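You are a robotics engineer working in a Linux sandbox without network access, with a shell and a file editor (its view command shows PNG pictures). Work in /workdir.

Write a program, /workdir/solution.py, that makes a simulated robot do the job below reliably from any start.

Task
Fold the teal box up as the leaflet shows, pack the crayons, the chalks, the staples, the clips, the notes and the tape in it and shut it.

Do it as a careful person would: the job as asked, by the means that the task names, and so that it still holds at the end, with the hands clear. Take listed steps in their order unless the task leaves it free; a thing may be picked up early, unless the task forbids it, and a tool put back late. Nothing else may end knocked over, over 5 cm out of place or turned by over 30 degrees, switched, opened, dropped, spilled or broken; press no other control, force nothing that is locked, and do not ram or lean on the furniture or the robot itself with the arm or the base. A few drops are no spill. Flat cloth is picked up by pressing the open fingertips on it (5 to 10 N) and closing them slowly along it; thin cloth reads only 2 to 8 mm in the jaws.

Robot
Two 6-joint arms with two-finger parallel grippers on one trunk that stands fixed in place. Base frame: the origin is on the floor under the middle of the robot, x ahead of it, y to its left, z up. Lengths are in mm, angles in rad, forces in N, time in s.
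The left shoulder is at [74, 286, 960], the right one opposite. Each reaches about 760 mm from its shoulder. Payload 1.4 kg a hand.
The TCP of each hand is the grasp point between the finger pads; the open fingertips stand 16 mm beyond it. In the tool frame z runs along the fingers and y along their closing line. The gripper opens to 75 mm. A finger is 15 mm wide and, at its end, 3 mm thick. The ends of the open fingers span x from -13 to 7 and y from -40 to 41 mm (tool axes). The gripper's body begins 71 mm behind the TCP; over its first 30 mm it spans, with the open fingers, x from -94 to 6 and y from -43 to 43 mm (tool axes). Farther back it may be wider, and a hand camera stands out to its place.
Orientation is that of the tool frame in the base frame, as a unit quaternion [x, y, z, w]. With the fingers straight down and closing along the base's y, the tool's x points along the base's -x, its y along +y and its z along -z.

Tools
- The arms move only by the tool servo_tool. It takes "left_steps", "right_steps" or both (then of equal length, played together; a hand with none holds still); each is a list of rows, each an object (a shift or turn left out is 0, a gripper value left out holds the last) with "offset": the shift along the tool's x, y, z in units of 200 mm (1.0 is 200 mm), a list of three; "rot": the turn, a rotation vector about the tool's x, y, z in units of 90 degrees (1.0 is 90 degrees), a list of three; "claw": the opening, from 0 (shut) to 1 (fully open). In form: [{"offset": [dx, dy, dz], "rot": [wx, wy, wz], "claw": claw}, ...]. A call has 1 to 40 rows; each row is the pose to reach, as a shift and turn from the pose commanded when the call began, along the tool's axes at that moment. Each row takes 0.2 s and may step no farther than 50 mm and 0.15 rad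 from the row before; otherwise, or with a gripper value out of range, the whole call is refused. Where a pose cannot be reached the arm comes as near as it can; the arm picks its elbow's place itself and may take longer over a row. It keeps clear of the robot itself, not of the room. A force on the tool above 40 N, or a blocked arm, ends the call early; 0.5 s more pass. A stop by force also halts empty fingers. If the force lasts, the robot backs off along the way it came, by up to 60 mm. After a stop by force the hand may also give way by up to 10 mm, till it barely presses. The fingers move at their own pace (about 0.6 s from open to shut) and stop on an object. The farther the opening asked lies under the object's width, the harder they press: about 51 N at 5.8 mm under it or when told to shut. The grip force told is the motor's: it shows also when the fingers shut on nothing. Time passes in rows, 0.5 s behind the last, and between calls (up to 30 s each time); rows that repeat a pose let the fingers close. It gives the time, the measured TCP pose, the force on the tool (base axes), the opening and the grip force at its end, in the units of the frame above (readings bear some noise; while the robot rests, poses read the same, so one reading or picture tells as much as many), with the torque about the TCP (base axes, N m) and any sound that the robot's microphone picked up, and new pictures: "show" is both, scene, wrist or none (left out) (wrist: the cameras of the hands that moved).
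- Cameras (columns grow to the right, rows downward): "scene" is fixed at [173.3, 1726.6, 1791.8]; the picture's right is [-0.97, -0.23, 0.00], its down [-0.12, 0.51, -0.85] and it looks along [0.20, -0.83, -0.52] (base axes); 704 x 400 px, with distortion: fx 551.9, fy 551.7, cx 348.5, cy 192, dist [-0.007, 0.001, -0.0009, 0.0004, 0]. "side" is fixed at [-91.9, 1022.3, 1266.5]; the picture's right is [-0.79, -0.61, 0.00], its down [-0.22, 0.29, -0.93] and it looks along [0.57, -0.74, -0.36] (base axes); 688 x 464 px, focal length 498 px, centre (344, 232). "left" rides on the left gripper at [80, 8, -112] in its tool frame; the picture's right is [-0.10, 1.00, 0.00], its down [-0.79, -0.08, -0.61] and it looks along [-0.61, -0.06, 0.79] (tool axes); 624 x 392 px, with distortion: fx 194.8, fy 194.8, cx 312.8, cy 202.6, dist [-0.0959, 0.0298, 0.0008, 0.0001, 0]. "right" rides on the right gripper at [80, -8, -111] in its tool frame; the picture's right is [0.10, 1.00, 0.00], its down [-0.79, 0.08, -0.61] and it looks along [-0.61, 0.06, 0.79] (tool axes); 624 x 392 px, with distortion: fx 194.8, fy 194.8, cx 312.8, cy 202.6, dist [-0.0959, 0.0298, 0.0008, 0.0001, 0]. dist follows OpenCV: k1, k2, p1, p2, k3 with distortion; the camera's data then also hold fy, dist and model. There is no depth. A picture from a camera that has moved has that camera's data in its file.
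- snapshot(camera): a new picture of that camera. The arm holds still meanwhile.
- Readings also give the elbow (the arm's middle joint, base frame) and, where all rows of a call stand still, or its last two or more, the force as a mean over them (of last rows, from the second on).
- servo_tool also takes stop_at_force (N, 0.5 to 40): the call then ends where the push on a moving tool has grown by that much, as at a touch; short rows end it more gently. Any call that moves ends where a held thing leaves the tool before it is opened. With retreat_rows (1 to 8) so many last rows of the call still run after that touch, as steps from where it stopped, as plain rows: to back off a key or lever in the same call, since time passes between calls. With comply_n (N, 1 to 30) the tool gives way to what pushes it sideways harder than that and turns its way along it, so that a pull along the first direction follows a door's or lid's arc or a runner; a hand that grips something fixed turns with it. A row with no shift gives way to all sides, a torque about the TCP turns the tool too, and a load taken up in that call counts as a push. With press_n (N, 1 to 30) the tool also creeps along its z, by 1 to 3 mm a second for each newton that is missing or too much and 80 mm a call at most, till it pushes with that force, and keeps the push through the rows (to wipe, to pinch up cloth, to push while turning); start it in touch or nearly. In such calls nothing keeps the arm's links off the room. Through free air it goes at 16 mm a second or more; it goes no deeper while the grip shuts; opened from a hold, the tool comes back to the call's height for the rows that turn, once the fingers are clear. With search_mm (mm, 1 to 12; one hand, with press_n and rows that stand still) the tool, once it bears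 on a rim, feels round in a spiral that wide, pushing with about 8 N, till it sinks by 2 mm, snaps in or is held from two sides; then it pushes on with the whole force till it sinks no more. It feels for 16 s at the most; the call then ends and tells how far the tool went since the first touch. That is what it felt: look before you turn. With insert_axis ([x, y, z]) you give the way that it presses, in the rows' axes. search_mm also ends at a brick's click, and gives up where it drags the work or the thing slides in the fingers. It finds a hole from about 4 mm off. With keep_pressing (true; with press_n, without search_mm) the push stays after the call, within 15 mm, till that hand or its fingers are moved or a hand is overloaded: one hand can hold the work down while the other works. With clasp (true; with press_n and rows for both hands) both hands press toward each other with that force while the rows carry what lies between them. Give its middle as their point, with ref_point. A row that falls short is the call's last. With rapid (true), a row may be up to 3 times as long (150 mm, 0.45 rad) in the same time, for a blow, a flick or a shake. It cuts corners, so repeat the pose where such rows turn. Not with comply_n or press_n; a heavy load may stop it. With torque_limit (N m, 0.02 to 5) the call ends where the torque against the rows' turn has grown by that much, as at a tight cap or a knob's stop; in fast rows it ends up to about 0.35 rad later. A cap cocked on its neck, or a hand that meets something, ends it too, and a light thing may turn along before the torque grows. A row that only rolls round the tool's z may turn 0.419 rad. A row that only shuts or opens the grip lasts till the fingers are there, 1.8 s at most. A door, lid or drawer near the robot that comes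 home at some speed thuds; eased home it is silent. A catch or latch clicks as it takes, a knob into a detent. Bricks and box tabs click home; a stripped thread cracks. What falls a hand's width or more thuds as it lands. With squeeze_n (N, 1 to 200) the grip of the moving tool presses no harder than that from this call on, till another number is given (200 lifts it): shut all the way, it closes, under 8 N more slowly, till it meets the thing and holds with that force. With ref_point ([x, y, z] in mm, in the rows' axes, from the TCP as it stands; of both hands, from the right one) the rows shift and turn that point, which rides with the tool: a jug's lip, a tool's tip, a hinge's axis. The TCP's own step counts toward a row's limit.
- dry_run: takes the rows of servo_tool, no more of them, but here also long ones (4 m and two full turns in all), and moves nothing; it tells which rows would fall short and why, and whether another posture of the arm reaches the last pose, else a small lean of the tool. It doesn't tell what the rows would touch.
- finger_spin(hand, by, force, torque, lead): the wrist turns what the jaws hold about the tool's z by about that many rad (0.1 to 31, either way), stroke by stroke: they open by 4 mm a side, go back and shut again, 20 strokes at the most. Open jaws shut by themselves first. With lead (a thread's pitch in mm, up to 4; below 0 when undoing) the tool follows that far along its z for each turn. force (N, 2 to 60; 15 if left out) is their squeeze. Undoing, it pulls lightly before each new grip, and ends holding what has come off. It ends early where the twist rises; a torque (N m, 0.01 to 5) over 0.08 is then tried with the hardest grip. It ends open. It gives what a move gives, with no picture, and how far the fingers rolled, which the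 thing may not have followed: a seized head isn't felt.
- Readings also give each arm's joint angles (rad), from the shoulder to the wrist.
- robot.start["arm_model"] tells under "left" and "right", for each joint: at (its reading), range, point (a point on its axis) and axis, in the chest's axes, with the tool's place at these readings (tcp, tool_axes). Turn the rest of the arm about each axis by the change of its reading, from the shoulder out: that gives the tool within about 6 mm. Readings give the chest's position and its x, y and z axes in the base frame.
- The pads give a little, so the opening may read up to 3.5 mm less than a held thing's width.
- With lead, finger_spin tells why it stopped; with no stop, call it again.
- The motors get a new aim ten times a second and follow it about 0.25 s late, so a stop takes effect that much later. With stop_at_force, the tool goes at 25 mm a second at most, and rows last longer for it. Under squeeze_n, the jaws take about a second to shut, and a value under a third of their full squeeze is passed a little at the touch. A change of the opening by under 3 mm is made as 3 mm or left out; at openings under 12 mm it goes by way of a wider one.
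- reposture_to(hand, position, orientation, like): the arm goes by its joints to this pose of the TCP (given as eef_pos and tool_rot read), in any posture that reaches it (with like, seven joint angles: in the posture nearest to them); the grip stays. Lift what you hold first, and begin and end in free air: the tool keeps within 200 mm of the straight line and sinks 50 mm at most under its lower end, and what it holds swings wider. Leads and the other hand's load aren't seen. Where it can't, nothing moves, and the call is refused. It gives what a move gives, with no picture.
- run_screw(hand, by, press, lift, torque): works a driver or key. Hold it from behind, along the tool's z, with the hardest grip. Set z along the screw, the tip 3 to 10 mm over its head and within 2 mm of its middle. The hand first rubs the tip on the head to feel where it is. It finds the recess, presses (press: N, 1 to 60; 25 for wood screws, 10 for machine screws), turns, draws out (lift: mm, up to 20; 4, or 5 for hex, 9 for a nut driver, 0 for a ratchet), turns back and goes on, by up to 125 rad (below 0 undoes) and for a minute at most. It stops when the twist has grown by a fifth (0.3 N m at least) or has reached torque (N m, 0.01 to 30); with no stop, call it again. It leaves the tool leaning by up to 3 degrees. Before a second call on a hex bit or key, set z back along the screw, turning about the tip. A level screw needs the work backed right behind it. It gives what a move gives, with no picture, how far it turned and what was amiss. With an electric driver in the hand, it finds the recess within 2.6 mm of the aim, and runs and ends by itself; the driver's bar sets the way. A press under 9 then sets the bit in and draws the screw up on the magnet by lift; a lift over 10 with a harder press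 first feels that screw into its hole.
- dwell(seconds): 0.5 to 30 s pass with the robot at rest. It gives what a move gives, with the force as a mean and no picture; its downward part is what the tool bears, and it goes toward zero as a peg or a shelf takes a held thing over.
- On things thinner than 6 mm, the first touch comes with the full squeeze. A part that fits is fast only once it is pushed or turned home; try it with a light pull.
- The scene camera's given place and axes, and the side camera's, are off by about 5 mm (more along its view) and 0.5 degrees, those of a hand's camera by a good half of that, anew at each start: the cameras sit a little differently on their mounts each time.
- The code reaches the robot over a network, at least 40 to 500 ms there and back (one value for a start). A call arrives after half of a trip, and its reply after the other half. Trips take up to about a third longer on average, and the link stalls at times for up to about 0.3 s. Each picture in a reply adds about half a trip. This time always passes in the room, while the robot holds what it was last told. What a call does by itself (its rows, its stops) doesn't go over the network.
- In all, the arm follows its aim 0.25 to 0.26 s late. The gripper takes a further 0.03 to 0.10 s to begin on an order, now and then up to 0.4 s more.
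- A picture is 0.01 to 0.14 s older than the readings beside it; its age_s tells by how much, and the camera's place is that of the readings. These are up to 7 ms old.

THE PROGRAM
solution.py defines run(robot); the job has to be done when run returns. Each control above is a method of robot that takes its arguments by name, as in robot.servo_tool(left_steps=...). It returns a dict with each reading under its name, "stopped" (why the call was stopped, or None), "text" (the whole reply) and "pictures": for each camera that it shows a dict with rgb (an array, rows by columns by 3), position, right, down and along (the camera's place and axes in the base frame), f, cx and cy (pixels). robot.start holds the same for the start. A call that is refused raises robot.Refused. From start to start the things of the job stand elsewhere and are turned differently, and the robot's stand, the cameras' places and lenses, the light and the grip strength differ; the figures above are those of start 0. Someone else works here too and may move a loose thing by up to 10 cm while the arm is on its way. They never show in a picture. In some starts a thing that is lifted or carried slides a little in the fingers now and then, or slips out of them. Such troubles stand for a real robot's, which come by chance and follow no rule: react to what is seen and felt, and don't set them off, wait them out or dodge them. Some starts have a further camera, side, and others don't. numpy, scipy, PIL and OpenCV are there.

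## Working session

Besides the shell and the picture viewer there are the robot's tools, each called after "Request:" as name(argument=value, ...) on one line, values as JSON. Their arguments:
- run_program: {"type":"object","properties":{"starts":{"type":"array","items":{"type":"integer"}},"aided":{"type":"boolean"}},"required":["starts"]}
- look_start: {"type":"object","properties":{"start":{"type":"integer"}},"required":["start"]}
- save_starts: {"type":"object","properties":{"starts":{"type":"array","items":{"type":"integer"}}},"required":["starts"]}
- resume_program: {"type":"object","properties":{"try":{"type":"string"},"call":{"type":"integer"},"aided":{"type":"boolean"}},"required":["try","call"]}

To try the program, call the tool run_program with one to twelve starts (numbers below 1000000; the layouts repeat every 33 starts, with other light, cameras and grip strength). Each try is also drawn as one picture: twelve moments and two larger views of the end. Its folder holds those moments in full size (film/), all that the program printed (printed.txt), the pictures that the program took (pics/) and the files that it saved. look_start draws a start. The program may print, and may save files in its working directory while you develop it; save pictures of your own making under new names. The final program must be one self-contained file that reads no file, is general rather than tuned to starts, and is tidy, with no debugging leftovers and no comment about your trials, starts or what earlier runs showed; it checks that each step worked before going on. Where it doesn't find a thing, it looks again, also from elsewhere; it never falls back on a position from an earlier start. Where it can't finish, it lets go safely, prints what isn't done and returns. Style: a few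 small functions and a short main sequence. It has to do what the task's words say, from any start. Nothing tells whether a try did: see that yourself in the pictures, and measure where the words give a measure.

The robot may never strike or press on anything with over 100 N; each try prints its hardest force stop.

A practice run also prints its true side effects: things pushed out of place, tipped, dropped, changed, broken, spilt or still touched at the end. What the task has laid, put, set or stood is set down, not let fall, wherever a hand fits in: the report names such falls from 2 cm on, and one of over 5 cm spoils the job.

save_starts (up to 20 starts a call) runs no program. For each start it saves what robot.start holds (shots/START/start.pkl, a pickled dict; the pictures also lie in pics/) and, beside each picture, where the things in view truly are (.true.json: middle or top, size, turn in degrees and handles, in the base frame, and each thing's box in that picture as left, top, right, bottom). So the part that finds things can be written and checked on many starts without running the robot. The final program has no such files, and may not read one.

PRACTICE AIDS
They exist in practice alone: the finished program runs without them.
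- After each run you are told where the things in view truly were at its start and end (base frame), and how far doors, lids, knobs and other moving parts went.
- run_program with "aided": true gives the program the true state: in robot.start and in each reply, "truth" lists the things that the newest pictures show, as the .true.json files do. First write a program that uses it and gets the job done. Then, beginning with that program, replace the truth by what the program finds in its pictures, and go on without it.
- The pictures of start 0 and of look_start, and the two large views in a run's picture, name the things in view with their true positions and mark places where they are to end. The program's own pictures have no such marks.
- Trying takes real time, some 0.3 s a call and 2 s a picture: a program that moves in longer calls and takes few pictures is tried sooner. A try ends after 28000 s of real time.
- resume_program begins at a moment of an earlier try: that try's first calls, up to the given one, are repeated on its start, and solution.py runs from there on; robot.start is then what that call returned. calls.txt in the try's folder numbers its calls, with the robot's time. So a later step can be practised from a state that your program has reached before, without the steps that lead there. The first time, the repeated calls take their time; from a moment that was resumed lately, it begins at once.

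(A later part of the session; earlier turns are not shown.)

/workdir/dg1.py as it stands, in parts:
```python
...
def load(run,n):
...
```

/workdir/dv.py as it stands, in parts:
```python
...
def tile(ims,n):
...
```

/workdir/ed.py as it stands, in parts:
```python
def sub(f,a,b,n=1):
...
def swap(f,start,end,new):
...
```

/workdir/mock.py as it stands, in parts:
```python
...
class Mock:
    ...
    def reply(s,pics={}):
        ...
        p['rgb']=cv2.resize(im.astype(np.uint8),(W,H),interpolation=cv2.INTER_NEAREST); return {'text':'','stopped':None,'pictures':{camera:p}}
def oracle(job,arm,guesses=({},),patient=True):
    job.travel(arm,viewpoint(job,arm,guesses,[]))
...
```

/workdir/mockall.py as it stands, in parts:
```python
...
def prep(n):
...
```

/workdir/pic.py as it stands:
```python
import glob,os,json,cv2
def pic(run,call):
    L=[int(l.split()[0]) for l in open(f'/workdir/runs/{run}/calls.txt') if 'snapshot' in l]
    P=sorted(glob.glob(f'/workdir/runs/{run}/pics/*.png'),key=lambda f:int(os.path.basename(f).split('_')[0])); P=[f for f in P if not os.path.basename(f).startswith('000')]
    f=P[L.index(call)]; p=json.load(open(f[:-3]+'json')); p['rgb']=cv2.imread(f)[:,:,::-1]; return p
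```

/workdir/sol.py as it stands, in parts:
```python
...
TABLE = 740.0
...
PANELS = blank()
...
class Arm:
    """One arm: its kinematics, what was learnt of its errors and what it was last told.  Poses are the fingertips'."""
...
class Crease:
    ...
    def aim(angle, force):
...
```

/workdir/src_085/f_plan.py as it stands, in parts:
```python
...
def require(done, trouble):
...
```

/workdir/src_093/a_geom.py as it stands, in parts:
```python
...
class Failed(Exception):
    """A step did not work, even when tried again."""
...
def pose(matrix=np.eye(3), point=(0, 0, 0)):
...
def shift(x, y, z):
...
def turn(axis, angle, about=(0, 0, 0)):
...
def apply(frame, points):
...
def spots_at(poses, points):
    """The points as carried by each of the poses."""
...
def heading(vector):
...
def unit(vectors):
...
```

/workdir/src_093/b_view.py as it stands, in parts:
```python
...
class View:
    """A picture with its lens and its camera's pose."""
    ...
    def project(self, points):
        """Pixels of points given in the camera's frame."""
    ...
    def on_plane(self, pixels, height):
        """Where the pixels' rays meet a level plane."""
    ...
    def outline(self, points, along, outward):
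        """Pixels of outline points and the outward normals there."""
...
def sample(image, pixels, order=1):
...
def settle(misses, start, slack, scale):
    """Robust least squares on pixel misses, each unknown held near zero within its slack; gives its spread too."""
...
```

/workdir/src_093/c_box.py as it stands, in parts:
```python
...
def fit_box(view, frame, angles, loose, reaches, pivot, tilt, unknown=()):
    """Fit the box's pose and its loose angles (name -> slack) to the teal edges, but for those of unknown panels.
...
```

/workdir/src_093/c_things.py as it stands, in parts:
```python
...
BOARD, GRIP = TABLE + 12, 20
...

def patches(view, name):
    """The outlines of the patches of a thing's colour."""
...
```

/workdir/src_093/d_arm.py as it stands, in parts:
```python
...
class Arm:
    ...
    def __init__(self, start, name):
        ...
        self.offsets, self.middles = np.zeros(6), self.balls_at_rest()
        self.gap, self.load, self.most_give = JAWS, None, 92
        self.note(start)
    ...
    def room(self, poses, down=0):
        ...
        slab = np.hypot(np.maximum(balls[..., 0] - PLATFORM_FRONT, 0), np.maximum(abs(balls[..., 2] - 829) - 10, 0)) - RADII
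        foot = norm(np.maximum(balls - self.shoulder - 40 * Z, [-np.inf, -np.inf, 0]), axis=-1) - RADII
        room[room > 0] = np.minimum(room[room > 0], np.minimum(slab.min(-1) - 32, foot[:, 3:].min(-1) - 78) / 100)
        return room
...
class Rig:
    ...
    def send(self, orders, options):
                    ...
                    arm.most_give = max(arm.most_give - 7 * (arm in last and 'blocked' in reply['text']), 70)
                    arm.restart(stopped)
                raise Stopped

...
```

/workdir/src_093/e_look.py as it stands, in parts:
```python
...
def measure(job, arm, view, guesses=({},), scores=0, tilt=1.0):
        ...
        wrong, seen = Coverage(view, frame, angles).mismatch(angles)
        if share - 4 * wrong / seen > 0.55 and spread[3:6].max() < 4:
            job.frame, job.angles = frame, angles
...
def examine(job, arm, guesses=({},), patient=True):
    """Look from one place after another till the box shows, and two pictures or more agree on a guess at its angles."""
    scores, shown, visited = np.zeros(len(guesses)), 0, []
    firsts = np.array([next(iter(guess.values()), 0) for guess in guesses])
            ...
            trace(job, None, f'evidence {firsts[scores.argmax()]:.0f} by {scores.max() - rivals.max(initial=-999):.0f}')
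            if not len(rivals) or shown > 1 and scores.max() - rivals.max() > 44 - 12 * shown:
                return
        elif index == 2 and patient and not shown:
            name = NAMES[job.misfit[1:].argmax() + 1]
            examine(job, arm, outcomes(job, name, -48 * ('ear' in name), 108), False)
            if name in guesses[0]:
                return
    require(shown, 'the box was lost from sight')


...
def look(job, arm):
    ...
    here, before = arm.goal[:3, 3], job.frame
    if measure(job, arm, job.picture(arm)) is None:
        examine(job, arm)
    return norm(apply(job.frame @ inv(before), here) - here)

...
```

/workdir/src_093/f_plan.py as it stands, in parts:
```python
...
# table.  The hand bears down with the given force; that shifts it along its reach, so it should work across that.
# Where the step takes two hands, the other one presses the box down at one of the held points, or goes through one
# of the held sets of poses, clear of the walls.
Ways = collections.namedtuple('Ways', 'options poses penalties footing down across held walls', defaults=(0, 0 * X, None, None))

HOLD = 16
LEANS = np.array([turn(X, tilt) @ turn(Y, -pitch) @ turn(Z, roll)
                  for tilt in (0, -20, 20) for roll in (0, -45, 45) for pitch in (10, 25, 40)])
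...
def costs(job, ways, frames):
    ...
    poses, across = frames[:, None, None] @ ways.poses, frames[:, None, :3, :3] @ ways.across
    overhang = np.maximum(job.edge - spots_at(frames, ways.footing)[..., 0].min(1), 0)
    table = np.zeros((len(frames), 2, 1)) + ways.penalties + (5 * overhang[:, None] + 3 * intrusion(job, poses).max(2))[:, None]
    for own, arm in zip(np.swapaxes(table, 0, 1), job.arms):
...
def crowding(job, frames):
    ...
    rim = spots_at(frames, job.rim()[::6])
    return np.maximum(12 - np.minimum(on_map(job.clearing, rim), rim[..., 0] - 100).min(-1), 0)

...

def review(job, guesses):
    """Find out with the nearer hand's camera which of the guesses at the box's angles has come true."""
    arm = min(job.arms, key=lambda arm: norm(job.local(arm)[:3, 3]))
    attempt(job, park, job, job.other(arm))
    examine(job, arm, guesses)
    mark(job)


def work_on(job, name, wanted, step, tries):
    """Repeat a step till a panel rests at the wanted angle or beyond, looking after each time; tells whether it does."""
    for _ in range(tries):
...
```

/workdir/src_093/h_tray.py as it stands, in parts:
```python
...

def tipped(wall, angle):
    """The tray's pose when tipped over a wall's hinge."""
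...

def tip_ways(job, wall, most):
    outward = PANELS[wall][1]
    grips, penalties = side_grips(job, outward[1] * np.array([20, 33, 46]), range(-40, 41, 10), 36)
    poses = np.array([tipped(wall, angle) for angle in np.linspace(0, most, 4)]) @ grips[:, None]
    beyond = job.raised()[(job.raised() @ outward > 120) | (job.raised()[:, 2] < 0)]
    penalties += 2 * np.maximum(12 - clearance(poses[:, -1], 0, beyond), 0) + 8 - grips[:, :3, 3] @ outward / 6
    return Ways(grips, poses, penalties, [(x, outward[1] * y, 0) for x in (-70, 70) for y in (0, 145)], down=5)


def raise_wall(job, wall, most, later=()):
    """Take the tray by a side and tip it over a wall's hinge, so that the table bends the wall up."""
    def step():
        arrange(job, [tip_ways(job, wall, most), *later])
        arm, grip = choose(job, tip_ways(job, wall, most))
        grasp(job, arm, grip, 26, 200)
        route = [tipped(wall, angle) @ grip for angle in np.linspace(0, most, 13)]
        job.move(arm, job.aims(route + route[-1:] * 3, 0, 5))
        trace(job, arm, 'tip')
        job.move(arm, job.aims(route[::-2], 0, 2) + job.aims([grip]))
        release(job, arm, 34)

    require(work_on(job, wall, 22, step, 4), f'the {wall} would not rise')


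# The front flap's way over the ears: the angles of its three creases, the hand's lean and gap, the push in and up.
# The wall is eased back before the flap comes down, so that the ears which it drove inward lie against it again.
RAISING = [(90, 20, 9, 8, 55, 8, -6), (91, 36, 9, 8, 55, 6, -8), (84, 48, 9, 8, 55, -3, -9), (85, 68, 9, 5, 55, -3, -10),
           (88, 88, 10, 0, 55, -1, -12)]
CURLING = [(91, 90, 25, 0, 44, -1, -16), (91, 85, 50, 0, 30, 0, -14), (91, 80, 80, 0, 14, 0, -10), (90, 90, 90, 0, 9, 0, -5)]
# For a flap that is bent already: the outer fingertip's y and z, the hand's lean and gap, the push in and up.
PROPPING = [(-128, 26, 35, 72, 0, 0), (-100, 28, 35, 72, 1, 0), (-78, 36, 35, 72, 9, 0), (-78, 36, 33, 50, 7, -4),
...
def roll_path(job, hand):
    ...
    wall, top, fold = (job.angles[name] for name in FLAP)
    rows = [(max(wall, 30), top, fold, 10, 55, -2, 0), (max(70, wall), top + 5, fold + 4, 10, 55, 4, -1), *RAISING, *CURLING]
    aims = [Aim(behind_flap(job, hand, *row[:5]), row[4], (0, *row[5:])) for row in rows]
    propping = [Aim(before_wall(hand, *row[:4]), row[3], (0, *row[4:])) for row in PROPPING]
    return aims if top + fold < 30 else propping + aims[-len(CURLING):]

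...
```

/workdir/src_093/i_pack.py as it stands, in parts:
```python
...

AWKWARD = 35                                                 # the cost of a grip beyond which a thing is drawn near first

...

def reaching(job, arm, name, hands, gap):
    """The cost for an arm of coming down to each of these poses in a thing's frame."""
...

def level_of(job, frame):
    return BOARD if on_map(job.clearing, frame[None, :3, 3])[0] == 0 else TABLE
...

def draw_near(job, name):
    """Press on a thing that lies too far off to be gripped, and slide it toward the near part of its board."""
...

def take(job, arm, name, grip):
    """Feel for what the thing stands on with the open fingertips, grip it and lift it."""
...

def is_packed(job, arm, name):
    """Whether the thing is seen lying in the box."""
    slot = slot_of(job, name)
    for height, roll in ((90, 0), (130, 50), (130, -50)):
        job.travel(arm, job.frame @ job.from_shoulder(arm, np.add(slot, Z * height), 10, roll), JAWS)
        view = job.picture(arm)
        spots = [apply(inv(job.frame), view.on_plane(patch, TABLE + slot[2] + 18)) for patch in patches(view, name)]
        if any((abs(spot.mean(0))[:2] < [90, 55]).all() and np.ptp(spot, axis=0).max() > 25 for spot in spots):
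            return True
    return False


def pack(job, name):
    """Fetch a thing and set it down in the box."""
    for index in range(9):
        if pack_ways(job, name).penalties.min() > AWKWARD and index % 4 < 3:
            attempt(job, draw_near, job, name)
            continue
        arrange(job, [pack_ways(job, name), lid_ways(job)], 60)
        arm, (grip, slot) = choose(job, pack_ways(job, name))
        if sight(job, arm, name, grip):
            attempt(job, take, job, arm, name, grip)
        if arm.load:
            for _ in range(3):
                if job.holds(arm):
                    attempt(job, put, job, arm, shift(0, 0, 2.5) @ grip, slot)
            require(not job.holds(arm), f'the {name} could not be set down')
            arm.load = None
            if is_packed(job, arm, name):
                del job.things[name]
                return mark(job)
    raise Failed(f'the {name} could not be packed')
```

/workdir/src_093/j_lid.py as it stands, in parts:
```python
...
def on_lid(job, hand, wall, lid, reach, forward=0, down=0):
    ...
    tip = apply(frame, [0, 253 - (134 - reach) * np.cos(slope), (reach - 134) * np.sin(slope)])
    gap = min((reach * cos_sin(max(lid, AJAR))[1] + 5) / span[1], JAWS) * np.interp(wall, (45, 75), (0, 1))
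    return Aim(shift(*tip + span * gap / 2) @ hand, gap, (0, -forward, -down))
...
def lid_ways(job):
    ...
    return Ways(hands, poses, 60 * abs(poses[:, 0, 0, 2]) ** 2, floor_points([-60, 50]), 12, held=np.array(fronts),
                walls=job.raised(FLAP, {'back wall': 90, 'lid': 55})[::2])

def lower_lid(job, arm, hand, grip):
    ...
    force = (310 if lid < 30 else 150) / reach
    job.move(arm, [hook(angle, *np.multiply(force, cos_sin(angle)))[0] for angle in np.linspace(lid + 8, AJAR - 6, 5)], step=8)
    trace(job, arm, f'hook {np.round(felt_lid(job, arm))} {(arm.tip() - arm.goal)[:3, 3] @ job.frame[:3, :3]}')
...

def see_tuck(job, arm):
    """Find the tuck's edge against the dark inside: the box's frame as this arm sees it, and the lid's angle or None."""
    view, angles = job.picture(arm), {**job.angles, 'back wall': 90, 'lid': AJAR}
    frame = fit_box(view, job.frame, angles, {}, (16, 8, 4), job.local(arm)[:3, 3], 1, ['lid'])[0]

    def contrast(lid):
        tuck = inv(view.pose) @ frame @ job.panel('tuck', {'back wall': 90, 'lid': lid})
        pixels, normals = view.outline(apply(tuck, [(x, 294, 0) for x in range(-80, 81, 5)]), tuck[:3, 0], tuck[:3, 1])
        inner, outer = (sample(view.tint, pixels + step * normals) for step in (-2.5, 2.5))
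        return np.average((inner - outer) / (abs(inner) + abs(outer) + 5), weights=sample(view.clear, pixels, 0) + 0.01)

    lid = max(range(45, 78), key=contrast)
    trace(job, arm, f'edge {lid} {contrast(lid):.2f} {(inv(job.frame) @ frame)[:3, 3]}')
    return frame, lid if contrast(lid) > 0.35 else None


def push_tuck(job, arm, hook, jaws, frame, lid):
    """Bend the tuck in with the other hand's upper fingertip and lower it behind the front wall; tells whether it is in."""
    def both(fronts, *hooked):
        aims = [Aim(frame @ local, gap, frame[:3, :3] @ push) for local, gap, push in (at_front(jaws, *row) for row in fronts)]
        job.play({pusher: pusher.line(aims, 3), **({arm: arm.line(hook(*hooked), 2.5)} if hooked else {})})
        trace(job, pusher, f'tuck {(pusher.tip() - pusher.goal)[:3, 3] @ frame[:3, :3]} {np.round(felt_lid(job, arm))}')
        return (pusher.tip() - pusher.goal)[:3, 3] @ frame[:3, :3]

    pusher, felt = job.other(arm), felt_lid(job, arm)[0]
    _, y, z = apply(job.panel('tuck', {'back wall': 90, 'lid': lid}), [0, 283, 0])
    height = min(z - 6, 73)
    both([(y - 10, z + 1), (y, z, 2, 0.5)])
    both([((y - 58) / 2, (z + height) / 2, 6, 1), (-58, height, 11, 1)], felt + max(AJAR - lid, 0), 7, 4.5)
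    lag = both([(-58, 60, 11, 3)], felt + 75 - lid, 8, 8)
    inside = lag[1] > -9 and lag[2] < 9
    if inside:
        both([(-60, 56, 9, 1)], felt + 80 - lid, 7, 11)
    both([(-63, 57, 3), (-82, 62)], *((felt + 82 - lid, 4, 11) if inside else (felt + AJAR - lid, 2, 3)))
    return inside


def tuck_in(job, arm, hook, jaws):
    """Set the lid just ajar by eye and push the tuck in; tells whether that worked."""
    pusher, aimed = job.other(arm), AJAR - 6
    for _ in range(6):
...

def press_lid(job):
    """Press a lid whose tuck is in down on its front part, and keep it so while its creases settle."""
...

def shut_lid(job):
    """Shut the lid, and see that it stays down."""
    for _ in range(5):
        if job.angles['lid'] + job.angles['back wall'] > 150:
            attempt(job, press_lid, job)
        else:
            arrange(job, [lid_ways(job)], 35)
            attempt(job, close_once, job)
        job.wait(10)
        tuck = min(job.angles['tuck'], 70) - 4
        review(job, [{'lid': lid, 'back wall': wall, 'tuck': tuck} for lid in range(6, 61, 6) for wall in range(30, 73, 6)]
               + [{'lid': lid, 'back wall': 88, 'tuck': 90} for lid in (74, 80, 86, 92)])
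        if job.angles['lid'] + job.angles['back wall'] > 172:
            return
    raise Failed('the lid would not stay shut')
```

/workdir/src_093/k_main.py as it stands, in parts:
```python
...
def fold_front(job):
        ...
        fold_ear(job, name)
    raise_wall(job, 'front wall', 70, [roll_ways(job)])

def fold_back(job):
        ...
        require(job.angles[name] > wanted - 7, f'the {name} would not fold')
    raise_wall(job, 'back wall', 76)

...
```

View /workdir/v/a.png

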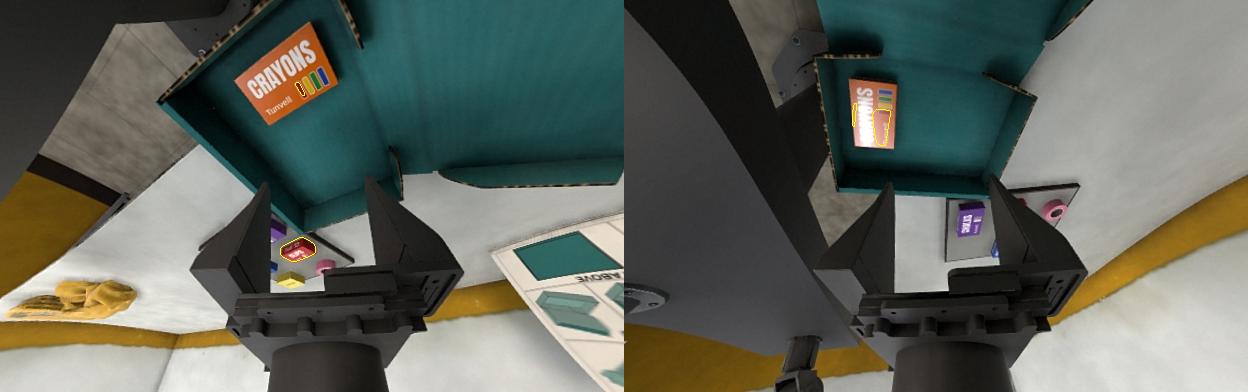

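```bash
cd /workdir; cat > e94.py <<'E'
from ed import *
# 1 room
sub('d_arm.py',"self.gap, self.load, self.most_give = JAWS, None, 92","self.gap, self.load, self.most_give, self.margin = JAWS, None, 92, 40")
sub('d_arm.py',"np.minimum(slab.min(-1) - 32, foot[:, 3:].min(-1) - 78) / 100)","(np.minimum(slab.min(-1), foot[:, 3:].min(-1) - 38) - self.margin) / 100)")
sub('d_arm.py',"""                    arm.restart(stopped)
""","""                    arm.margin = min(arm.margin + 8 * (arm in last and "robot's body" in reply['text']), 64)
                    arm.restart(stopped)
""")
# 2 roll
swap('h_tray.py',"# The wall is eased back","# For a flap that is bent","""RAISING = [(90, 20, 9, 8, 55, 8, -6), (91, 36, 9, 8, 55, 7, -8), (91, 54, 9, 10, 55, 5, -10), (91, 72, 10, 10, 55, 3, -12),
           (91, 88, 10, 6, 55, 2, -13)]
CURLING = [(91, 90, 25, 0, 44, 1, -16), (91, 85, 50, 0, 30, 0, -14), (91, 80, 80, 0, 14, 0, -10), (90, 90, 90, 0, 9, 0, -5)]
""")
sub('h_tray.py',"(max(wall, 30), top, fold, 10, 55, -2, 0)","(wall - 5, top, fold, 10, 55, -2, 0)")
sub('h_tray.py',"[-np.inf, -np.inf, 0])\n    return pointing(tip","[-np.inf, -np.inf, 13])\n    return pointing(tip")
sub('h_tray.py',"top + fold < 30 else","top + fold < 38 else")
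# 3 tip
swap('h_tray.py',"def tip_ways","# The front flap's way",'''def tip_ways(job, wall, most):
    """Grips for tipping the tray.  They must be near the hinge, or the tray turns in the jaws."""
    outward, flat = PANELS[wall][1], job.raised(changes={wall: 0})
    grips, penalties = side_grips(job, outward[1] * np.array([33, 44, 55]), range(-40, 41, 10), 36)
    poses = np.array([tipped(wall, angle) for angle in np.linspace(0, most, 4)]) @ grips[:, None]
    penalties += 4 * np.maximum(12 - clearance(poses[:, -1], 0, flat[(flat @ outward > 120) | (flat[:, 2] < 0)]), 0)
    penalties += np.maximum(50 - spots_at(grips, [-FINGER_END * Z])[:, 0] @ outward, 0) / 2.2
    footing = [(x, outward[1] * y, 0) for x in (-70, 70) for y in (0, 145)]
    return Ways(grips, poses, penalties, footing, down=5, swept=lid_corners(job, {'back wall': 0}))


def raise_wall(job, wall, most, wanted, later=()):
    """Take the tray by a side and tip it over a wall's hinge, so that the table bends the wall up."""
    def step():
        arrange(job, [tip_ways(job, wall, most), *later])
        arm, grip = choose(job, tip_ways(job, wall, most))
        grasp(job, arm, grip, 26, 200)
        route = [Aim(job.frame @ shift(0, 0, np.interp(angle, (0, 13, 30, 50), (0, 7, 7, 0))) @ tipped(wall, angle) @ grip,
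                     0, -np.interp(angle, (30, 50), (2, 5)) * Z) for angle in np.linspace(0, most, 13)]
        job.move(arm, route + route[-1:] * 3)
        trace(job, arm, 'tip')
        job.move(arm, [aim._replace(push=-2 * Z) for aim in route[::-2]] + job.aims([grip]))
        release(job, arm, 34)

    work_on(job, wall, wanted, step, 4)
    require(job.angles[wall] > 10, f'the {wall} would not rise')


''')
sub('h_tray.py',"def tipped(wall, angle):",'''def lid_corners(job, changes={}):
    return apply(job.panel('lid', changes), [(x, y, 0) for x in (-102, 102) for y in (119, 270)])


def tipped(wall, angle):''')
sub('k_main.py',"raise_wall(job, 'front wall', 70, [roll_ways(job)])","raise_wall(job, 'front wall', 70, 24, [roll_ways(job)])")
sub('k_main.py',"raise_wall(job, 'back wall', 76)","raise_wall(job, 'back wall', 76, 18)")
swap('f_plan.py',"# Where the step takes","HOLD = 16","""# Where the step takes two hands, the other one presses the box down at one of the held points, or goes through one
# of the held sets of poses, clear of the walls.  The swept points rise in the step and must not be under the platform.
Ways = collections.namedtuple('Ways', 'options poses penalties footing down across held walls swept',
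                              defaults=(0, 0 * X, None, None, [0 * X]))

""")
sub('f_plan.py',"""    overhang = np.maximum(job.edge - spots_at(frames, ways.footing)[..., 0].min(1), 0)
""","""    overhang = sum(np.maximum(limit - spots_at(frames, points)[..., 0].min(1), 0)
                   for limit, points in ((job.edge, ways.footing), (PLATFORM_FRONT + 15, ways.swept)))
""")
sub('f_plan.py',"rim[..., 0] - 100).min(-1), 0)","rim[..., 0] - np.where(rim[..., 2] > TABLE + 60, 145, 100)).min(-1), 0)")
sub('j_lid.py',"""walls=job.raised(FLAP, {'back wall': 90, 'lid': 55})[::2])""","""walls=job.raised(FLAP, {'back wall': 90, 'lid': 55})[::2], swept=lid_corners(job))""")
sub('j_lid.py',"""    gap = min((reach""","""    tip += hand[:3, 2] / hand[2, 2] * max(6 - tip[2], 0)
    gap = min((reach""")
# review
sub('e_look.py',"spread[3:6].max() < 4:","spread[3:6].max() < max(4, pivot[2] / 30):")
sub('e_look.py','''    """Look from one place after another till the box shows, and two pictures or more agree on a guess at its angles."""''',
'''    """Look from one place after another till the pictures agree on a guess at the box's angles; tells whether it showed."""''')
sub('e_look.py',"""> 44 - 12 * shown:
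                return
""","""> 44 - 12 * shown:
                return True
""")
sub('e_look.py',"""            examine(job, arm, outcomes(job, name, -48 * ('ear' in name), 108), False)
            if name in guesses[0]:
                return
    require(shown, 'the box was lost from sight')
""","""            if examine(job, arm, outcomes(job, name, -48 * ('ear' in name), 108), False) and name in guesses[0]:
                return True
    job.angles = job.angles if shown else before
    return shown > 0
""")
sub('e_look.py',"scores, shown, visited = np.zeros(len(guesses)), 0, []","scores, shown, visited, before = np.zeros(len(guesses)), 0, [], dict(job.angles)")
sub('e_look.py',"""    if measure(job, arm, job.picture(arm)) is None:
        examine(job, arm)
""","""    require(measure(job, arm, job.picture(arm)) is not None or examine(job, arm), 'the box was lost from sight')
""")
swap('f_plan.py',"def review(","def work_on",'''def review(job, guesses):
    """Find out with the nearer hand's camera, or else the other's, which of the guesses at the box's angles is true."""
    for arm in sorted(job.arms, key=lambda arm: norm(job.local(arm)[:3, 3])):
        attempt(job, park, job, job.other(arm))
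        if examine(job, arm, guesses):
            return mark(job)
    raise Failed('the box was lost from sight')


''')
# 4 packing
sub('c_things.py',"def patches(view, name):",'''def top_of(name):
    """Points all over a thing's top."""
    grid = np.mgrid[-1:1:9j, -1:1:7j].reshape(2, -1).T
    grid /= np.maximum(norm(grid, axis=1, keepdims=True) * (name == 'tape'), 1)
    return np.c_[grid / 2, np.ones(len(grid))] * THINGS[name].size


def patches(view, name):''')
swap('i_pack.py',"def reaching(","def level_of",'''def obstacles(job, name):
    """Points on the other things and on the box."""
    return np.vstack([apply(job.frame, job.raised())] + [apply(job.things[other], top_of(other)) for other in job.things if other != name])


def reaching(job, arm, name, frame, hands, gap):
    """The cost for an arm of coming down to each of these poses in the frame of a thing."""
    room = np.minimum(arm.room(frame @ hands), arm.room(frame @ shift(0, 0, 60) @ hands))
    free = clearance(hands, gap, apply(inv(frame), obstacles(job, name)))
    return strain(room) + 3 * intrusion(job, frame @ hands) + 8 * np.maximum(8 - free, 0) + 15 * (1 + hands[:, 2, 2])


def fetching(job, name, frame):
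    """The cost for each arm of each grip on a thing that lies in this frame."""
    return np.array([reaching(job, arm, name, frame, grips_on(name)[0], min(THINGS[name].size[1] + 24, JAWS)) for arm in job.arms])


def pack_ways(job, name):
    """The ways to take a thing from where it lies to its slot: the grip on it and its frame in the box."""
    options = [(grip, shift(*slot_of(job, name)) @ turn(Z, way - yaw)) for way in (90, -90) for grip, yaw in zip(*grips_on(name))]
    poses = np.array([[shift(0, 0, height) @ slot @ grip for height in (3, 70)] for grip, slot in options])
    free = clearance(poses, THINGS[name].size[1] + 6, job.raised()).min(1)
    penalties = np.tile(fetching(job, name, job.things[name]), 2) + 8 * np.maximum(4 - free, 0)
    return Ways(options, poses, penalties, floor_points([-60, 60]))


''')
swap('i_pack.py',"def draw_near(","def take(",'''def slide_cost(job, name, move):
    """What it costs to grip a thing after this move in its own frame, and to bump or to leave its footing on the way."""
    frame = job.things[name]
    gaps = cKDTree(obstacles(job, name)).query([apply(frame, top_of(name) + part * move) for part in (0, 0.5, 1)])[0].min(1)
    corners = apply(frame, corners_of(name) + move)
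    astray = ((on_map(job.clearing, corners) == 0) != (frame[2, 3] == BOARD)) | (corners[:, 0] < job.edge)
    return min(fetching(job, name, frame @ shift(*move)).min(), 1e3) ** 0.7 * 3 + 8 * max(min(gaps[0], 10) - gaps.min(), 0) + 200 * astray.mean()


def nudges(job, name):
    """Ways to slide a thing with the shut fingertips, from behind it or else on its top: cost, arm, pose and move."""
    frame, size = job.things[name], np.array(THINGS[name].size)
    for ahead in (X, Y, -X, -Y):
        cost, stroke = min((slide_cost(job, name, stroke * ahead), stroke) for stroke in (30, 50, 70))
        spots = [6 * Z - (abs(size @ ahead) / 2 + margin) * ahead for margin in (12, 18, 25, 32)]
        spots.append(size * Z - (abs(size @ ahead) / 2 - 9) * ahead)
        for arm in job.arms:
            yaw = heading(-apply(inv(frame), arm.shoulder))
            hands = np.array([pointing(spot, yaw, pitch, roll) for spot in spots for pitch in range(10, 61, 5) for roll in (0, 90, -90)])
            own = np.where(hands[:, 2, 3] > 6, 25, 8 * np.maximum(5 - clearance(hands, 0, top_of(name)), 0))
            own += reaching(job, arm, name, frame, hands, 0)
            yield cost + own.min(), arm, hands[own.argmin()], (stroke + 6) * ahead


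def nudge(job, name):
    """Slide a thing that is too far off or too near to another to where it can be gripped."""
    cost, arm, hand, move = min(nudges(job, name), key=lambda way: way[0])
    trace(job, arm, f'choose nudge {cost:.0f} {hand[:3, 3]} {move} pitch {np.degrees(np.arccos(-hand[2, 2])):.0f} {(job.things[name] @ hand)[2, :2].round(1)}')
    park(job, job.other(arm))
    if sight(job, arm, name, hand):
        spot, down = job.things[name] @ hand, -Z * (7 if hand[2, 3] > 6 else 0.5)
        job.move(arm, [Aim(shift(0, 0, 45) @ spot, 0)] * 3 + [Aim(shift(0, 0, 14) @ spot)], step=10, squeeze_n=200)
        job.move(arm, [Aim(shift(0, 0, -3) @ spot), Aim(spot, 0, down)], step=1.5)
        job.things[name] = job.things[name] @ shift(*move)
        end = job.things[name] @ hand
        job.move(arm, [Aim(end, 0, 2 * unit((end - spot)[:3, 3]) + down), Aim(None, 0, down)], step=6)
        trace(job, arm, 'nudged')
        lift_off(job, arm)
        sight(job, arm, name, hand)


''')
swap('i_pack.py',"def is_packed(",None,'''def is_packed(job, arm, name):
    """Whether the thing is seen lying in its slot."""
    slot = slot_of(job, name)
    for height, roll in ((90, 0), (130, 50), (130, -50)):
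        job.travel(arm, job.frame @ job.from_shoulder(arm, np.add(slot, Z * height), 10, roll), JAWS)
        view = job.picture(arm)
        spots = [apply(inv(job.frame), view.on_plane(patch, TABLE + slot[2] + 18)) for patch in patches(view, name)]
        if any((abs(spot.mean(0) - slot)[:2] < [28, 45]).all() and np.ptp(spot, axis=0).max() > 25 for spot in spots):
            return True
    return False


def fetch(job, name):
    """Take a thing to its slot; tells whether it was set down there."""
    arrange(job, [pack_ways(job, name), lid_ways(job)], 60)
    arm, (grip, slot) = choose(job, pack_ways(job, name))
    if sight(job, arm, name, grip):
        attempt(job, take, job, arm, name, grip)
    carried = job.holds(arm)
    for _ in range(3):
        if job.holds(arm):
            attempt(job, put, job, arm, shift(0, 0, 2.5) @ grip, slot)
    require(not job.holds(arm), f'the {name} could not be set down')
    released, arm.load = carried and arm.load is None, None
    return released and is_packed(job, arm, name)


def pack(job, name):
    """Pack a thing, from wherever it is found if it slips.  If it falls into the box and cannot be gripped, it stays there."""
    for index in range(16):
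        awkward = pack_ways(job, name).penalties.min() > AWKWARD
        inside = (abs(apply(inv(job.frame), job.things[name][:3, 3]))[:2] < [100, 66]).all()
        if not inside and index % 4 < 3 and (awkward or index % 8 == 6):
            attempt(job, nudge, job, name)
        elif inside and (awkward or index > 8) or fetch(job, name):
            del job.things[name]
            return mark(job)
    raise Failed(f'the {name} could not be packed')
''')
sub('i_pack.py',"is drawn near first","is nudged first")
# 5 lid
sub('j_lid.py',"np.linspace(lid + 8, AJAR - 6, 5)","np.linspace(lid + 8, AJAR - 10, 5)")
swap('j_lid.py',"def see_tuck(","def press_lid",'''def see_tuck(job, arm):
    """Find the dark slit between the tuck and the front wall: the box's frame as this arm sees it, and the lid's angle."""
    view, angles = job.picture(arm), {**job.angles, 'back wall': 90, 'lid': AJAR}
    frame, _, _, share = fit_box(view, job.frame, angles, {}, (16, 8, 4), job.local(arm)[:3, 3], 1, ['lid'])
    across = range(-80, 81, 5)
    wall = sample(view.tint, view.project(apply(inv(view.pose) @ frame, [(x, -75.5, 38) for x in across])))

    def contrast(lid):
        tuck = inv(view.pose) @ frame @ job.panel('tuck', {'back wall': 90, 'lid': lid})
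        pixels, normals = view.outline(apply(tuck, [(x, 294, 0) for x in across]), tuck[:3, 0], tuck[:3, 1])
        inner, outer = (sample(view.tint, pixels + step * normals) for step in (-2.5, 2.5))
        inner = np.minimum(inner, np.percentile(wall, 70))
        return np.average((inner - outer) / (abs(inner) + abs(outer) + 5), weights=sample(view.clear, pixels, 0) + 0.01)

    lid = max(range(45, 78), key=contrast)
    trace(job, arm, f'edge {lid} {contrast(lid):.2f} {(inv(job.frame) @ frame)[:3, 3]} share {share:.2f}')
    if share < 0.1:
        raise Stopped
    return frame, lid if contrast(lid) > 0.3 else max(felt_lid(job, job.other(arm))[0], AJAR + 6)


def push_tuck(job, arm, hook, jaws, frame, lid):
    """Bend the tuck in with the other hand's upper fingertip and lower it behind the front wall; tells whether it is in."""
    def both(fronts, *hooked):
        aims = [Aim(frame @ local, gap, frame[:3, :3] @ push) for local, gap, push in (at_front(jaws, *row) for row in fronts)]
        job.play({pusher: pusher.line(aims, 3), **({arm: arm.line(hook(*hooked), 2.5)} if hooked else {})})
        trace(job, pusher, f'tuck {(pusher.tip() - pusher.goal)[:3, 3] @ frame[:3, :3]} {np.round(felt_lid(job, arm))}')
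        _, back, up = (pusher.tip() - pusher.goal)[:3, 3] @ frame[:3, :3]
        return back > -9 and up < 9

    pusher, felt = job.other(arm), felt_lid(job, arm)[0]
    _, y, z = apply(job.panel('tuck', {'back wall': 90, 'lid': lid}), [0, 281, 0])
    height = min(z - 6, 73)
    both([(y - 10, z + 1), (y, z, 2, 1)])
    if (both([((y - 58) / 2, (z + height) / 2, 6, 2.5), (-58, height, 11, 2)], felt, 6, 1.5)
            and both([(-58, 60, 11, 3)], felt + 75 - lid, 8, 8)):
        both([(-60, 56, 9, 1)], felt + 80 - lid, 7, 11)
        both([(-63, 57, 3), (-82, 62)], felt + 82 - lid, 4, 11)
        return True
    height += max((pusher.tip() - pusher.goal)[2, 3] - 4, 0)
    both([(-70, height, 3), (-105, height)], felt, 2, 3)
    return False


def tuck_in(job, arm, hook, jaws):
    """Set the lid just ajar by eye and push the tuck in; tells whether that worked."""
    pusher, aimed = job.other(arm), AJAR - 10
    for _ in range(7):
        job.move(pusher, job.placed([at_front(jaws, -105, 95)]), step=15)
        frame, lid = see_tuck(job, pusher)
        ajar = AJAR - 6 <= lid <= AJAR + 3
        if ajar and push_tuck(job, arm, hook, jaws, frame, lid):
            return True
        aimed = AJAR - 12 if ajar else np.clip(aimed + AJAR - 1 - lid, 38, 75)
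        job.move(arm, hook(aimed, 2.4, 4.4), step=4)
    return False


def close_once(job):
    """Lower the lid and tuck it in; then press it home and keep it so while its creases settle."""
    arm, hand, (grip, jaws, _) = choose_pair(job, lid_ways(job))
    hook = lower_lid(job, arm, hand, grip)
    inside = tuck_in(job, arm, hook, jaws)
    job.move(job.other(arm), job.placed([at_front(jaws, -115, 80), at_front(jaws, -125, 130)]), step=15)
    if inside:
        job.move(arm, hook(88, 3, 22) + hook(94, 3, 22) * 4, step=3)
        job.wait(20)
        trace(job, arm, 'home')
        job.angles.update({'back wall': 88, 'lid': 92, 'tuck': 90})
    job.move(arm, [Aim(), Aim(shift(0, 0, 8) @ arm.goal), Aim(shift(0, 25, 160) @ arm.goal)], step=10)


''')
swap('j_lid.py',"def shut_lid(",None,'''def shut_lid(job):
    """Shut the lid, and see that it stays down."""
    def is_tucked():
        return job.angles['lid'] + job.angles['back wall'] > 150

    tucked = [{'lid': lid, 'back wall': 88, 'tuck': 90} for lid in (74, 80, 86, 92, 96)]
    sprung = [{'lid': lid, 'back wall': wall, 'tuck': min(job.angles['tuck'], 70) - 4}
              for lid in range(6, 61, 6) for wall in range(30, 73, 6)]
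    for _ in range(6):
        if not is_tucked():
            arrange(job, [lid_ways(job)], 35)
        attempt(job, press_lid if is_tucked() else close_once, job)
        job.wait(10)
        park(job, job.right)
        if not (is_tucked() and examine(job, job.left, tucked, False)):
            review(job, sprung + tucked)
        if job.angles['lid'] + job.angles['back wall'] > 172:
            return
    raise Failed('the lid would not stay shut')
''')
E
python3 e94.py && python3 mk.py && python3 -c "import sol" && sed -i 's/elif tag==.drawn.: out.append(.drawn.)/elif tag.startswith("choose nudge"): out.append("N"+a.name[0]+tag[12:].replace(" ","_").replace("__","_"))/' mockall.py && sed -i 's/^def oracle(job,arm,guesses=({},),patient=True):/def oracle(*a):\n    oracle_(*a); return True\ndef oracle_(job,arm,guesses=({},),patient=True):/' mock.py; grep -n "edge " runs/093_start*/log.txt | cut -c1-160
```

```text
runs/093_start20/log.txt:446:932 edge 69 0.83 [ 5.3 -0.7  1.1] r [  -1.7 -115.1   72.3] F [-0.6  1.4  0.3] o 44.5 bw:91 lid:68 lf:66 wt:82 fw:89 iw:97 lbe:90 rb
runs/093_start20/log.txt:451:945 edge 71 0.72 [3.5 0.2 1.6] r [  -1.8 -113.3   75.2] F [ 1.3 -0.9 -1. ] o 44.5 bw:87 lid:73 lf:66 wt:82 fw:89 lbe:89 iw:97 rbe:8
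runs/093_start20/log.txt:456:958 edge 71 0.76 [3.7 1.  2. ] r [  -2.6 -114.    75.1] F [ 0.9 -0.7 -2.6] o 44.5 bw:86 lid:74 lf:66 wt:82 fw:89 lbe:89 iw:97 rbe:8
runs/093_start28/log.txt:455:957 edge 71 0.72 [-1.1 -2.7  3.7] r [   0.8 -113.4   73.4] F [-1.2  0.4  1.3] o 45.4 bw:91 lid:69 lf:71 wt:86 fw:89 iw:94 lbe:90 rb
runs/093_start33/log.txt:581:1189 edge 67 0.74 [ 7.  -4.1 -1.9] r [  -0.8 -114.5   72.3] F [ 1.5  1.1 -1.1] o 44.4 bw:90 lid:64 lf:69 wt:82 fw:89 iw:97 lbe:90 r
runs/093_start34/log.txt:467:987 edge 65 0.82 [ 1.3 -2.2 -2.9] r [  -0.5 -114.5   73.5] F [ 0.6  0.5 -1.6] o 44.7 bw:90 lid:63 lf:67 wt:85 fw:89 iw:94 lbe:90 rb
runs/093_start37/log.txt:434:891 edge 73 0.81 [ 1.1 -2.5 -0.2] r [  -0.8 -114.2   70.9] F [-0.2  0.1 -0.8] o 44.8 bw:91 lid:71 lf:65 wt:87 fw:89 iw:92 lbe:90 rb
runs/093_start37/log.txt:435:896 edge 67 0.78 [-0.1 -2.7  0. ] r [  -1.5 -114.2   70.8] F [ 0.8  1.1 -1.1] o 44.8 bw:90 lid:65 lf:65 wt:87 fw:89 iw:92 lbe:90 rb
runs/093_start42/log.txt:472:1029 edge 67 0.73 [ 5.3 -3.5  0.8] r [   0.5 -113.3   72.4] F [ 3.8  1.4 -0.9] o 44.7 bw:91 lid:64 lf:73 wt:87 fw:89 iw:92 lbe:90 r
runs/093_start42/log.txt:477:1042 edge 52 0.51 [ 0. -0.  0.] r [  -1.  -112.9   73.6] F [ 4.2  0.1 -1.3] o 44.7 lf:73 wt:87 iw:92 fw:89 lid:64 bw:90 lfe:90 lbe:
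runs/093_start42/log.txt:478:1047 edge 52 0.51 [ 0. -0.  0.] r [  -0.6 -112.8   74.2] F [ 3.6  0.8 -0.8] o 44.7 lf:73 wt:87 iw:92 bw:90 fw:89 lid:64 lbe:90 lfe:
runs/093_start42/log.txt:479:1052 edge 52 0.71 [ 0. -0.  0.] r [  -1.1 -112.9   73.7] F [ 3.1  1.8 -1.4] o 44.7 lf:73 wt:87 bw:90 iw:92 fw:89 lid:64 lbe:90 lfe:
runs/093_start42/log.txt:480:1057 edge 51 0.72 [ 0. -0.  0.] r [  -1.1 -112.9   74.4] F [ 2.5  1.2 -1.5] o 44.7 lf:73 wt:87 bw:90 iw:92 fw:89 lid:64 lbe:90 lfe:
runs/093_start42/log.txt:481:1062 edge 51 0.71 [ 0. -0.  0.] r [  -0.4 -113.8   74.4] F [ 2.1 -0.1 -1.3] o 44.7 lf:73 bw:90 wt:87 iw:92 fw:89 lid:64 lbe:90 lfe:
runs/093_start42/log.txt:498:1100 edge 68 0.62 [-1.   1.5  1.8] r [  -1.2 -113.9   71.6] F [ 2.   0.7 -1. ] o 44.7 bw:89 lid:68 lf:73 wt:87 fw:89 iw:92 lbe:90 r
runs/093_start47/log.txt:500:1021 edge 54 0.66 [ 2.4 -0.8 -1.4] r [   0.  -113.7   74.5] F [ 0.7  0.1 -0.2] o 44.7 bw:91 lf:63 lid:74 wt:85 fw:89 lbe:90 iw:94 r
runs/093_start47/log.txt:501:1026 edge 55 0.49 [ 2.3 -5.2 -0.4] r [   0.3 -113.9   74.5] F [ 0.8 -0.1 -0.9] o 44.7 bw:91 lid:81 lf:60 wt:85 fw:89 iw:94 lbe:90 r
runs/093_start47/log.txt:502:1031 edge 55 0.59 [  3.9 -16.2   2.6] r [  -0.5 -114.    74.3] F [ 1.1  0.3 -1.9] o 44.7 bw:91 lf:51 lid:83 wt:85 fw:89 iw:94 lbe:9
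runs/093_start47/log.txt:503:1036 edge 54 0.47 [ 5.3 -9.9  0.2] r [  -0.2 -114.    74.3] F [ 1.  -1.2 -0.4] o 44.7 bw:91 lf:40 lid:85 wt:85 fw:89 iw:94 lbe:90 r
runs/093_start47/log.txt:504:1041 edge 55 0.59 [ 5.5 20.2 -0.7] r [   0.1 -114.    74.9] F [ 1.1  0.1 -0.4] o 44.7 bw:91 lf:33 lid:86 wt:85 fw:89 iw:94 lbe:90 r
runs/093_start47/log.txt:505:1046 edge 54 0.69 [ 5.2 24.8 -1.9] r [   0.1 -114.    74.9] F [ 0.3  0.2 -0.5] o 44.7 lf:26 bw:91 lid:86 wt:85 fw:89 iw:94 lbe:90 r
runs/093_start47/log.txt:522:1092 edge 65 0.60 [  0.1 -17.2   2.5] r [  -0.3 -114.8   74.1] F [ 0.9 -0.6 -1.3] o 44.7 bw:84 lid:70 lf:41 wt:84 fw:89 iw:94 rbe:8
runs/093_start47/log.txt:527:1105 edge 67 0.60 [ -0.3 -22.6   1.8] r [  -2.5 -114.1   75.3] F [ 1.7  1.2 -0.6] o 44.7 bw:84 lid:70 lf:51 wt:85 fw:89 iw:94 lbe:8
runs/093_start47/log.txt:550:1161 edge 66 0.67 [-0. -0.  0.] r [   3.  -113.6   73. ] F [-1.   0.8  1.4] o 44.7 lid:74 bw:85 lf:28 wt:85 fw:89 iw:94 rbe:89 lbe:
```

```bash
cd /workdir; cat > e95.py <<'E'
from ed import *
swap('f_plan.py',"def review(","def work_on",'''def review(job, guesses, certain=True):
    """Find out with the nearer hand's camera which guess at the box's angles is true; if one must be, the other helps."""
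    for arm in sorted(job.arms, key=lambda arm: norm(job.local(arm)[:3, 3]))[:1 + certain]:
        attempt(job, park, job, job.other(arm))
        if examine(job, arm, guesses, certain):
            mark(job)
            return True
    require(not certain, 'the box was lost from sight')
    return False


''')
sub('j_lid.py',"""        park(job, job.right)
        if not (is_tucked() and examine(job, job.left, tucked, False)):
""","""        if not (is_tucked() and review(job, tucked, certain=False)):
""")
E
python3 e95.py; python3 mk.py; cat > t_tuck.py <<'E'
from dbg import *
from pic import pic
import glob,re,copy
sol.trace=lambda j,a,t,*k: print('   ->',t)
for run in sorted(glob.glob('runs/093_start*')):
    L=[l for l in open(run+'/log.txt')]
    E=[(int(l.split()[0]),l) for l in L if re.match(r'\d+ edge',l)]
    sts=sorted(int(re.search(r'st_(\d+)',f)[1]) for f in glob.glob(run+'/st_*.pkl'))
    for n,l in E:
        job=pickle.load(open(f'{run}/st_{max(s for s in sts if s<n)}.pkl','rb'))[0]
        ms=sorted(int(re.search(r'm_(\d+)',f)[1]) for f in glob.glob(run+'/m_*.pkl')); m=pickle.load(open(f'{run}/m_{max(s for s in ms if s<n):03d}.pkl','rb')); job.frame=m[3][0]
        arm=job.right if ' r [' in l else job.left; p=pic(run.split('/')[1],n-1)
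        raw=copy.deepcopy(arm); raw.offsets=np.zeros(6); st=pickle.load(open('shots/1/start.pkl','rb'))
        a0=Arm(st,arm.name); tip=View(p).pose@inv(a0.mount); arm.read=raw.solve(tip[None])[0][0]; arm.opening=44.7
        job.picture=lambda a: a.view(p)
        print(run[5:],n,l.split('[')[0],re.search(r'lid:\d+',l)[0],end='')
        try: print('    ',see_tuck(job,arm)[1])
        except Stopped: print('    stopped')
E
python3 t_tuck.py 2>&1 | paste - - | cut -c1-170
```

```text
093_start20 932 932 edge 69 0.83  lid:68   -> edge 69 0.79 [ 5.7 -0.9  0.6] share 0.30	     69
093_start20 945 945 edge 71 0.72  lid:73   -> edge 71 0.71 [ 4.  -0.1  1.2] share 0.28	     71
093_start20 958 958 edge 71 0.76  lid:74   -> edge 71 0.71 [4.2 0.9 1.6] share 0.30	     71
093_start28 957 957 edge 71 0.72  lid:69   -> edge 72 0.66 [-11.1  -4.3  -2.3] share 0.27	     72
093_start33 1189 1189 edge 67 0.74  lid:64   -> edge 67 0.77 [ 7.5 -4.8 -1.3] share 0.28	     67
093_start34 987 987 edge 65 0.82  lid:63   -> edge 65 0.80 [ 1.8 -2.5 -3.4] share 0.28	     65
093_start37 891 891 edge 73 0.81  lid:71   -> edge 73 0.76 [ 1.1 -2.5 -0.5] share 0.25	     73
093_start37 896 896 edge 67 0.78  lid:65   -> edge 67 0.74 [ 0.6 -2.8 -0.1] share 0.22	     67
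093_start42 1029 1029 edge 67 0.73  lid:64   -> edge 67 0.69 [ 5.1 -3.8  0.2] share 0.32	     67
093_start42 1042 1042 edge 52 0.51  lid:64   -> edge 52 0.29 [ 0. -0.  0.] share 0.00	    stopped
093_start42 1047 1047 edge 52 0.51  lid:64   -> edge 52 0.28 [ 0. -0.  0.] share 0.00	    stopped
093_start42 1052 1052 edge 52 0.71  lid:64   -> edge 51 0.23 [ 0. -0.  0.] share 0.00	    stopped
093_start42 1057 1057 edge 51 0.72  lid:64   -> edge 51 0.17 [ 0. -0.  0.] share 0.00	    stopped
093_start42 1062 1062 edge 51 0.71  lid:64   -> edge 51 0.21 [ 0. -0.  0.] share 0.00	    stopped
093_start42 1100 1100 edge 68 0.62  lid:68   -> edge 68 0.54 [-0.7  1.   1.9] share 0.29	     68
093_start47 1021 1021 edge 54 0.66  lid:74   -> edge 75 0.57 [ 2.9 -1.1 -1.6] share 0.28	     75
093_start47 1026 1026 edge 55 0.49  lid:81   -> edge 54 0.25 [ 2.1 -5.7 -0. ] share 0.14	     73
093_start47 1031 1031 edge 55 0.59  lid:83   -> edge 55 0.26 [  4.4 -15.3   2.2] share 0.16	     73
093_start47 1036 1036 edge 54 0.47  lid:85   -> edge 54 0.20 [  5.8 -17.7   1. ] share 0.22	     73
093_start47 1041 1041 edge 55 0.59  lid:86   -> edge 54 0.22 [ 5.7 19.8 -1. ] share 0.29	     73
093_start47 1046 1046 edge 54 0.69  lid:86   -> edge 54 0.26 [ 5.4 24.2 -2.1] share 0.33	     73
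093_start47 1092 1092 edge 65 0.60  lid:70   -> edge 64 0.49 [  0.2 -17.7   2.3] share 0.16	     64
093_start47 1105 1105 edge 67 0.60  lid:70   -> edge 66 0.49 [  0.2 -23.4   1.9] share 0.18	     66
093_start47 1161 1161 edge 66 0.67  lid:74   -> edge 66 0.65 [-0. -0.  0.] share 0.00	    stopped
```

```bash
cd /workdir; sed -i 's/contrast(lid) > 0.3 else/contrast(lid) > 0.38 else/' src/j_lid.py; python3 mk.py; export OMP_NUM_THREADS=1 OPENBLAS_NUM_THREADS=1; cat > t_nudge.py <<'E'
from mockall import *
for n in map(int,sys.argv[1:]):
    m,job=prep(n); out=[]; t0=time.process_time()
    while job.things:
        name=min(job.things,key=lambda k:fetching(job,k,job.things[k]).min())
        for i in range(5):
            c=fetching(job,name,job.things[name]).min()
            if c<=AWKWARD: break
            cost,arm,hand,move=min(nudges(job,name),key=lambda w:w[0]); P=job.things[name]@hand
            out.append(f'\n    {name} c{c:.0f} d{norm((P[:3,3]-arm.shoulder)[:2]):.0f} {arm.name[0]} {"PRESS" if hand[2,3]>6 else "hook"} cost {cost:.0f} slide {slide_cost(job,name,move*(1-6/norm(move))):.0f} room {arm.room(P[None])[0]:.2f} pitch {np.degrees(np.arccos(-hand[2,2])):.0f} x{P[2,0]:.1f} {move} radial {unit((arm.shoulder-P[:3,3])[:2])@unit((job.things[name][:3,:3]@move)[:2]):.1f}')
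            job.things[name]=job.things[name]@shift(*move*(1-6/norm(move)))
        else: out.append('FAIL')
        del job.things[name]
    print(n,f'{time.process_time()-t0:.0f}s',*out,flush=True)
E
python3 t_nudge.py 9 17 24 28 30 1 2 3 & python3 t_nudge.py 5 11 15 18 21 25 29 32 > /tmp/n2.txt; wait; cat /tmp/n2.txt
```

```text
9 1s 
    crayons c361 d698 r PRESS cost 38 slide 7 room 0.44 pitch 50 x-0.0 [56.  0.  0.] radial 1.0 
    staples c523 d700 r PRESS cost 38 slide 7 room 0.41 pitch 50 x-0.0 [56.  0.  0.] radial 1.0 
    notes c918 d704 l PRESS cost 41 slide 10 room 0.35 pitch 50 x-0.0 [76.  0.  0.] radial 0.8
17 1s 
    crayons c51 d572 r hook cost 1 slide 0 room 0.58 pitch 20 x-0.0 [ -0. -36.  -0.] radial 1.0 
    chalks c128 d564 r hook cost 1 slide 0 room 0.47 pitch 15 x-0.0 [ -0. -36.  -0.] radial 1.0
24 1s 
    chalks c403 d680 r hook cost 12 slide 7 room 0.42 pitch 45 x-0.0 [ -0. -76.  -0.] radial 0.6
28 1s 
    crayons c107 d629 r hook cost 7 slide 5 room 0.43 pitch 30 x-0.0 [ -0. -76.  -0.] radial 0.9 
    chalks c857 d692 r hook cost 19 slide 12 room 0.26 pitch 45 x-0.0 [ -0. -76.  -0.] radial 0.8
30 1s 
    staples c614 d668 r hook cost 14 slide 7 room 0.39 pitch 40 x-0.0 [ -0. -76.  -0.] radial 0.8 
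    chalks c1290 d697 r hook cost 112 slide 100 room 0.21 pitch 45 x-0.0 [ -0. -76.  -0.] radial 0.9 
    chalks c150 d628 r hook cost 7 slide 5 room 0.44 pitch 30 x-0.0 [ -0. -56.  -0.] radial 0.9 
    crayons c2022 d718 r PRESS cost 377 slide 346 room 0.33 pitch 55 x-0.0 [ -0. -76.  -0.] radial 0.8 
    crayons c881 d694 r hook cost 20 slide 13 room 0.24 pitch 45 x-0.0 [ -0. -76.  -0.] radial 0.8
1 0s
2 0s
3 0s
5 0s
11 0s
15 0s
18 0s
21 0s
25 1s 
    chalks c281 d665 r hook cost 11 slide 7 room 0.42 pitch 40 x-0.0 [ -0. -56.  -0.] radial 0.7
29 0s
32 0s
```

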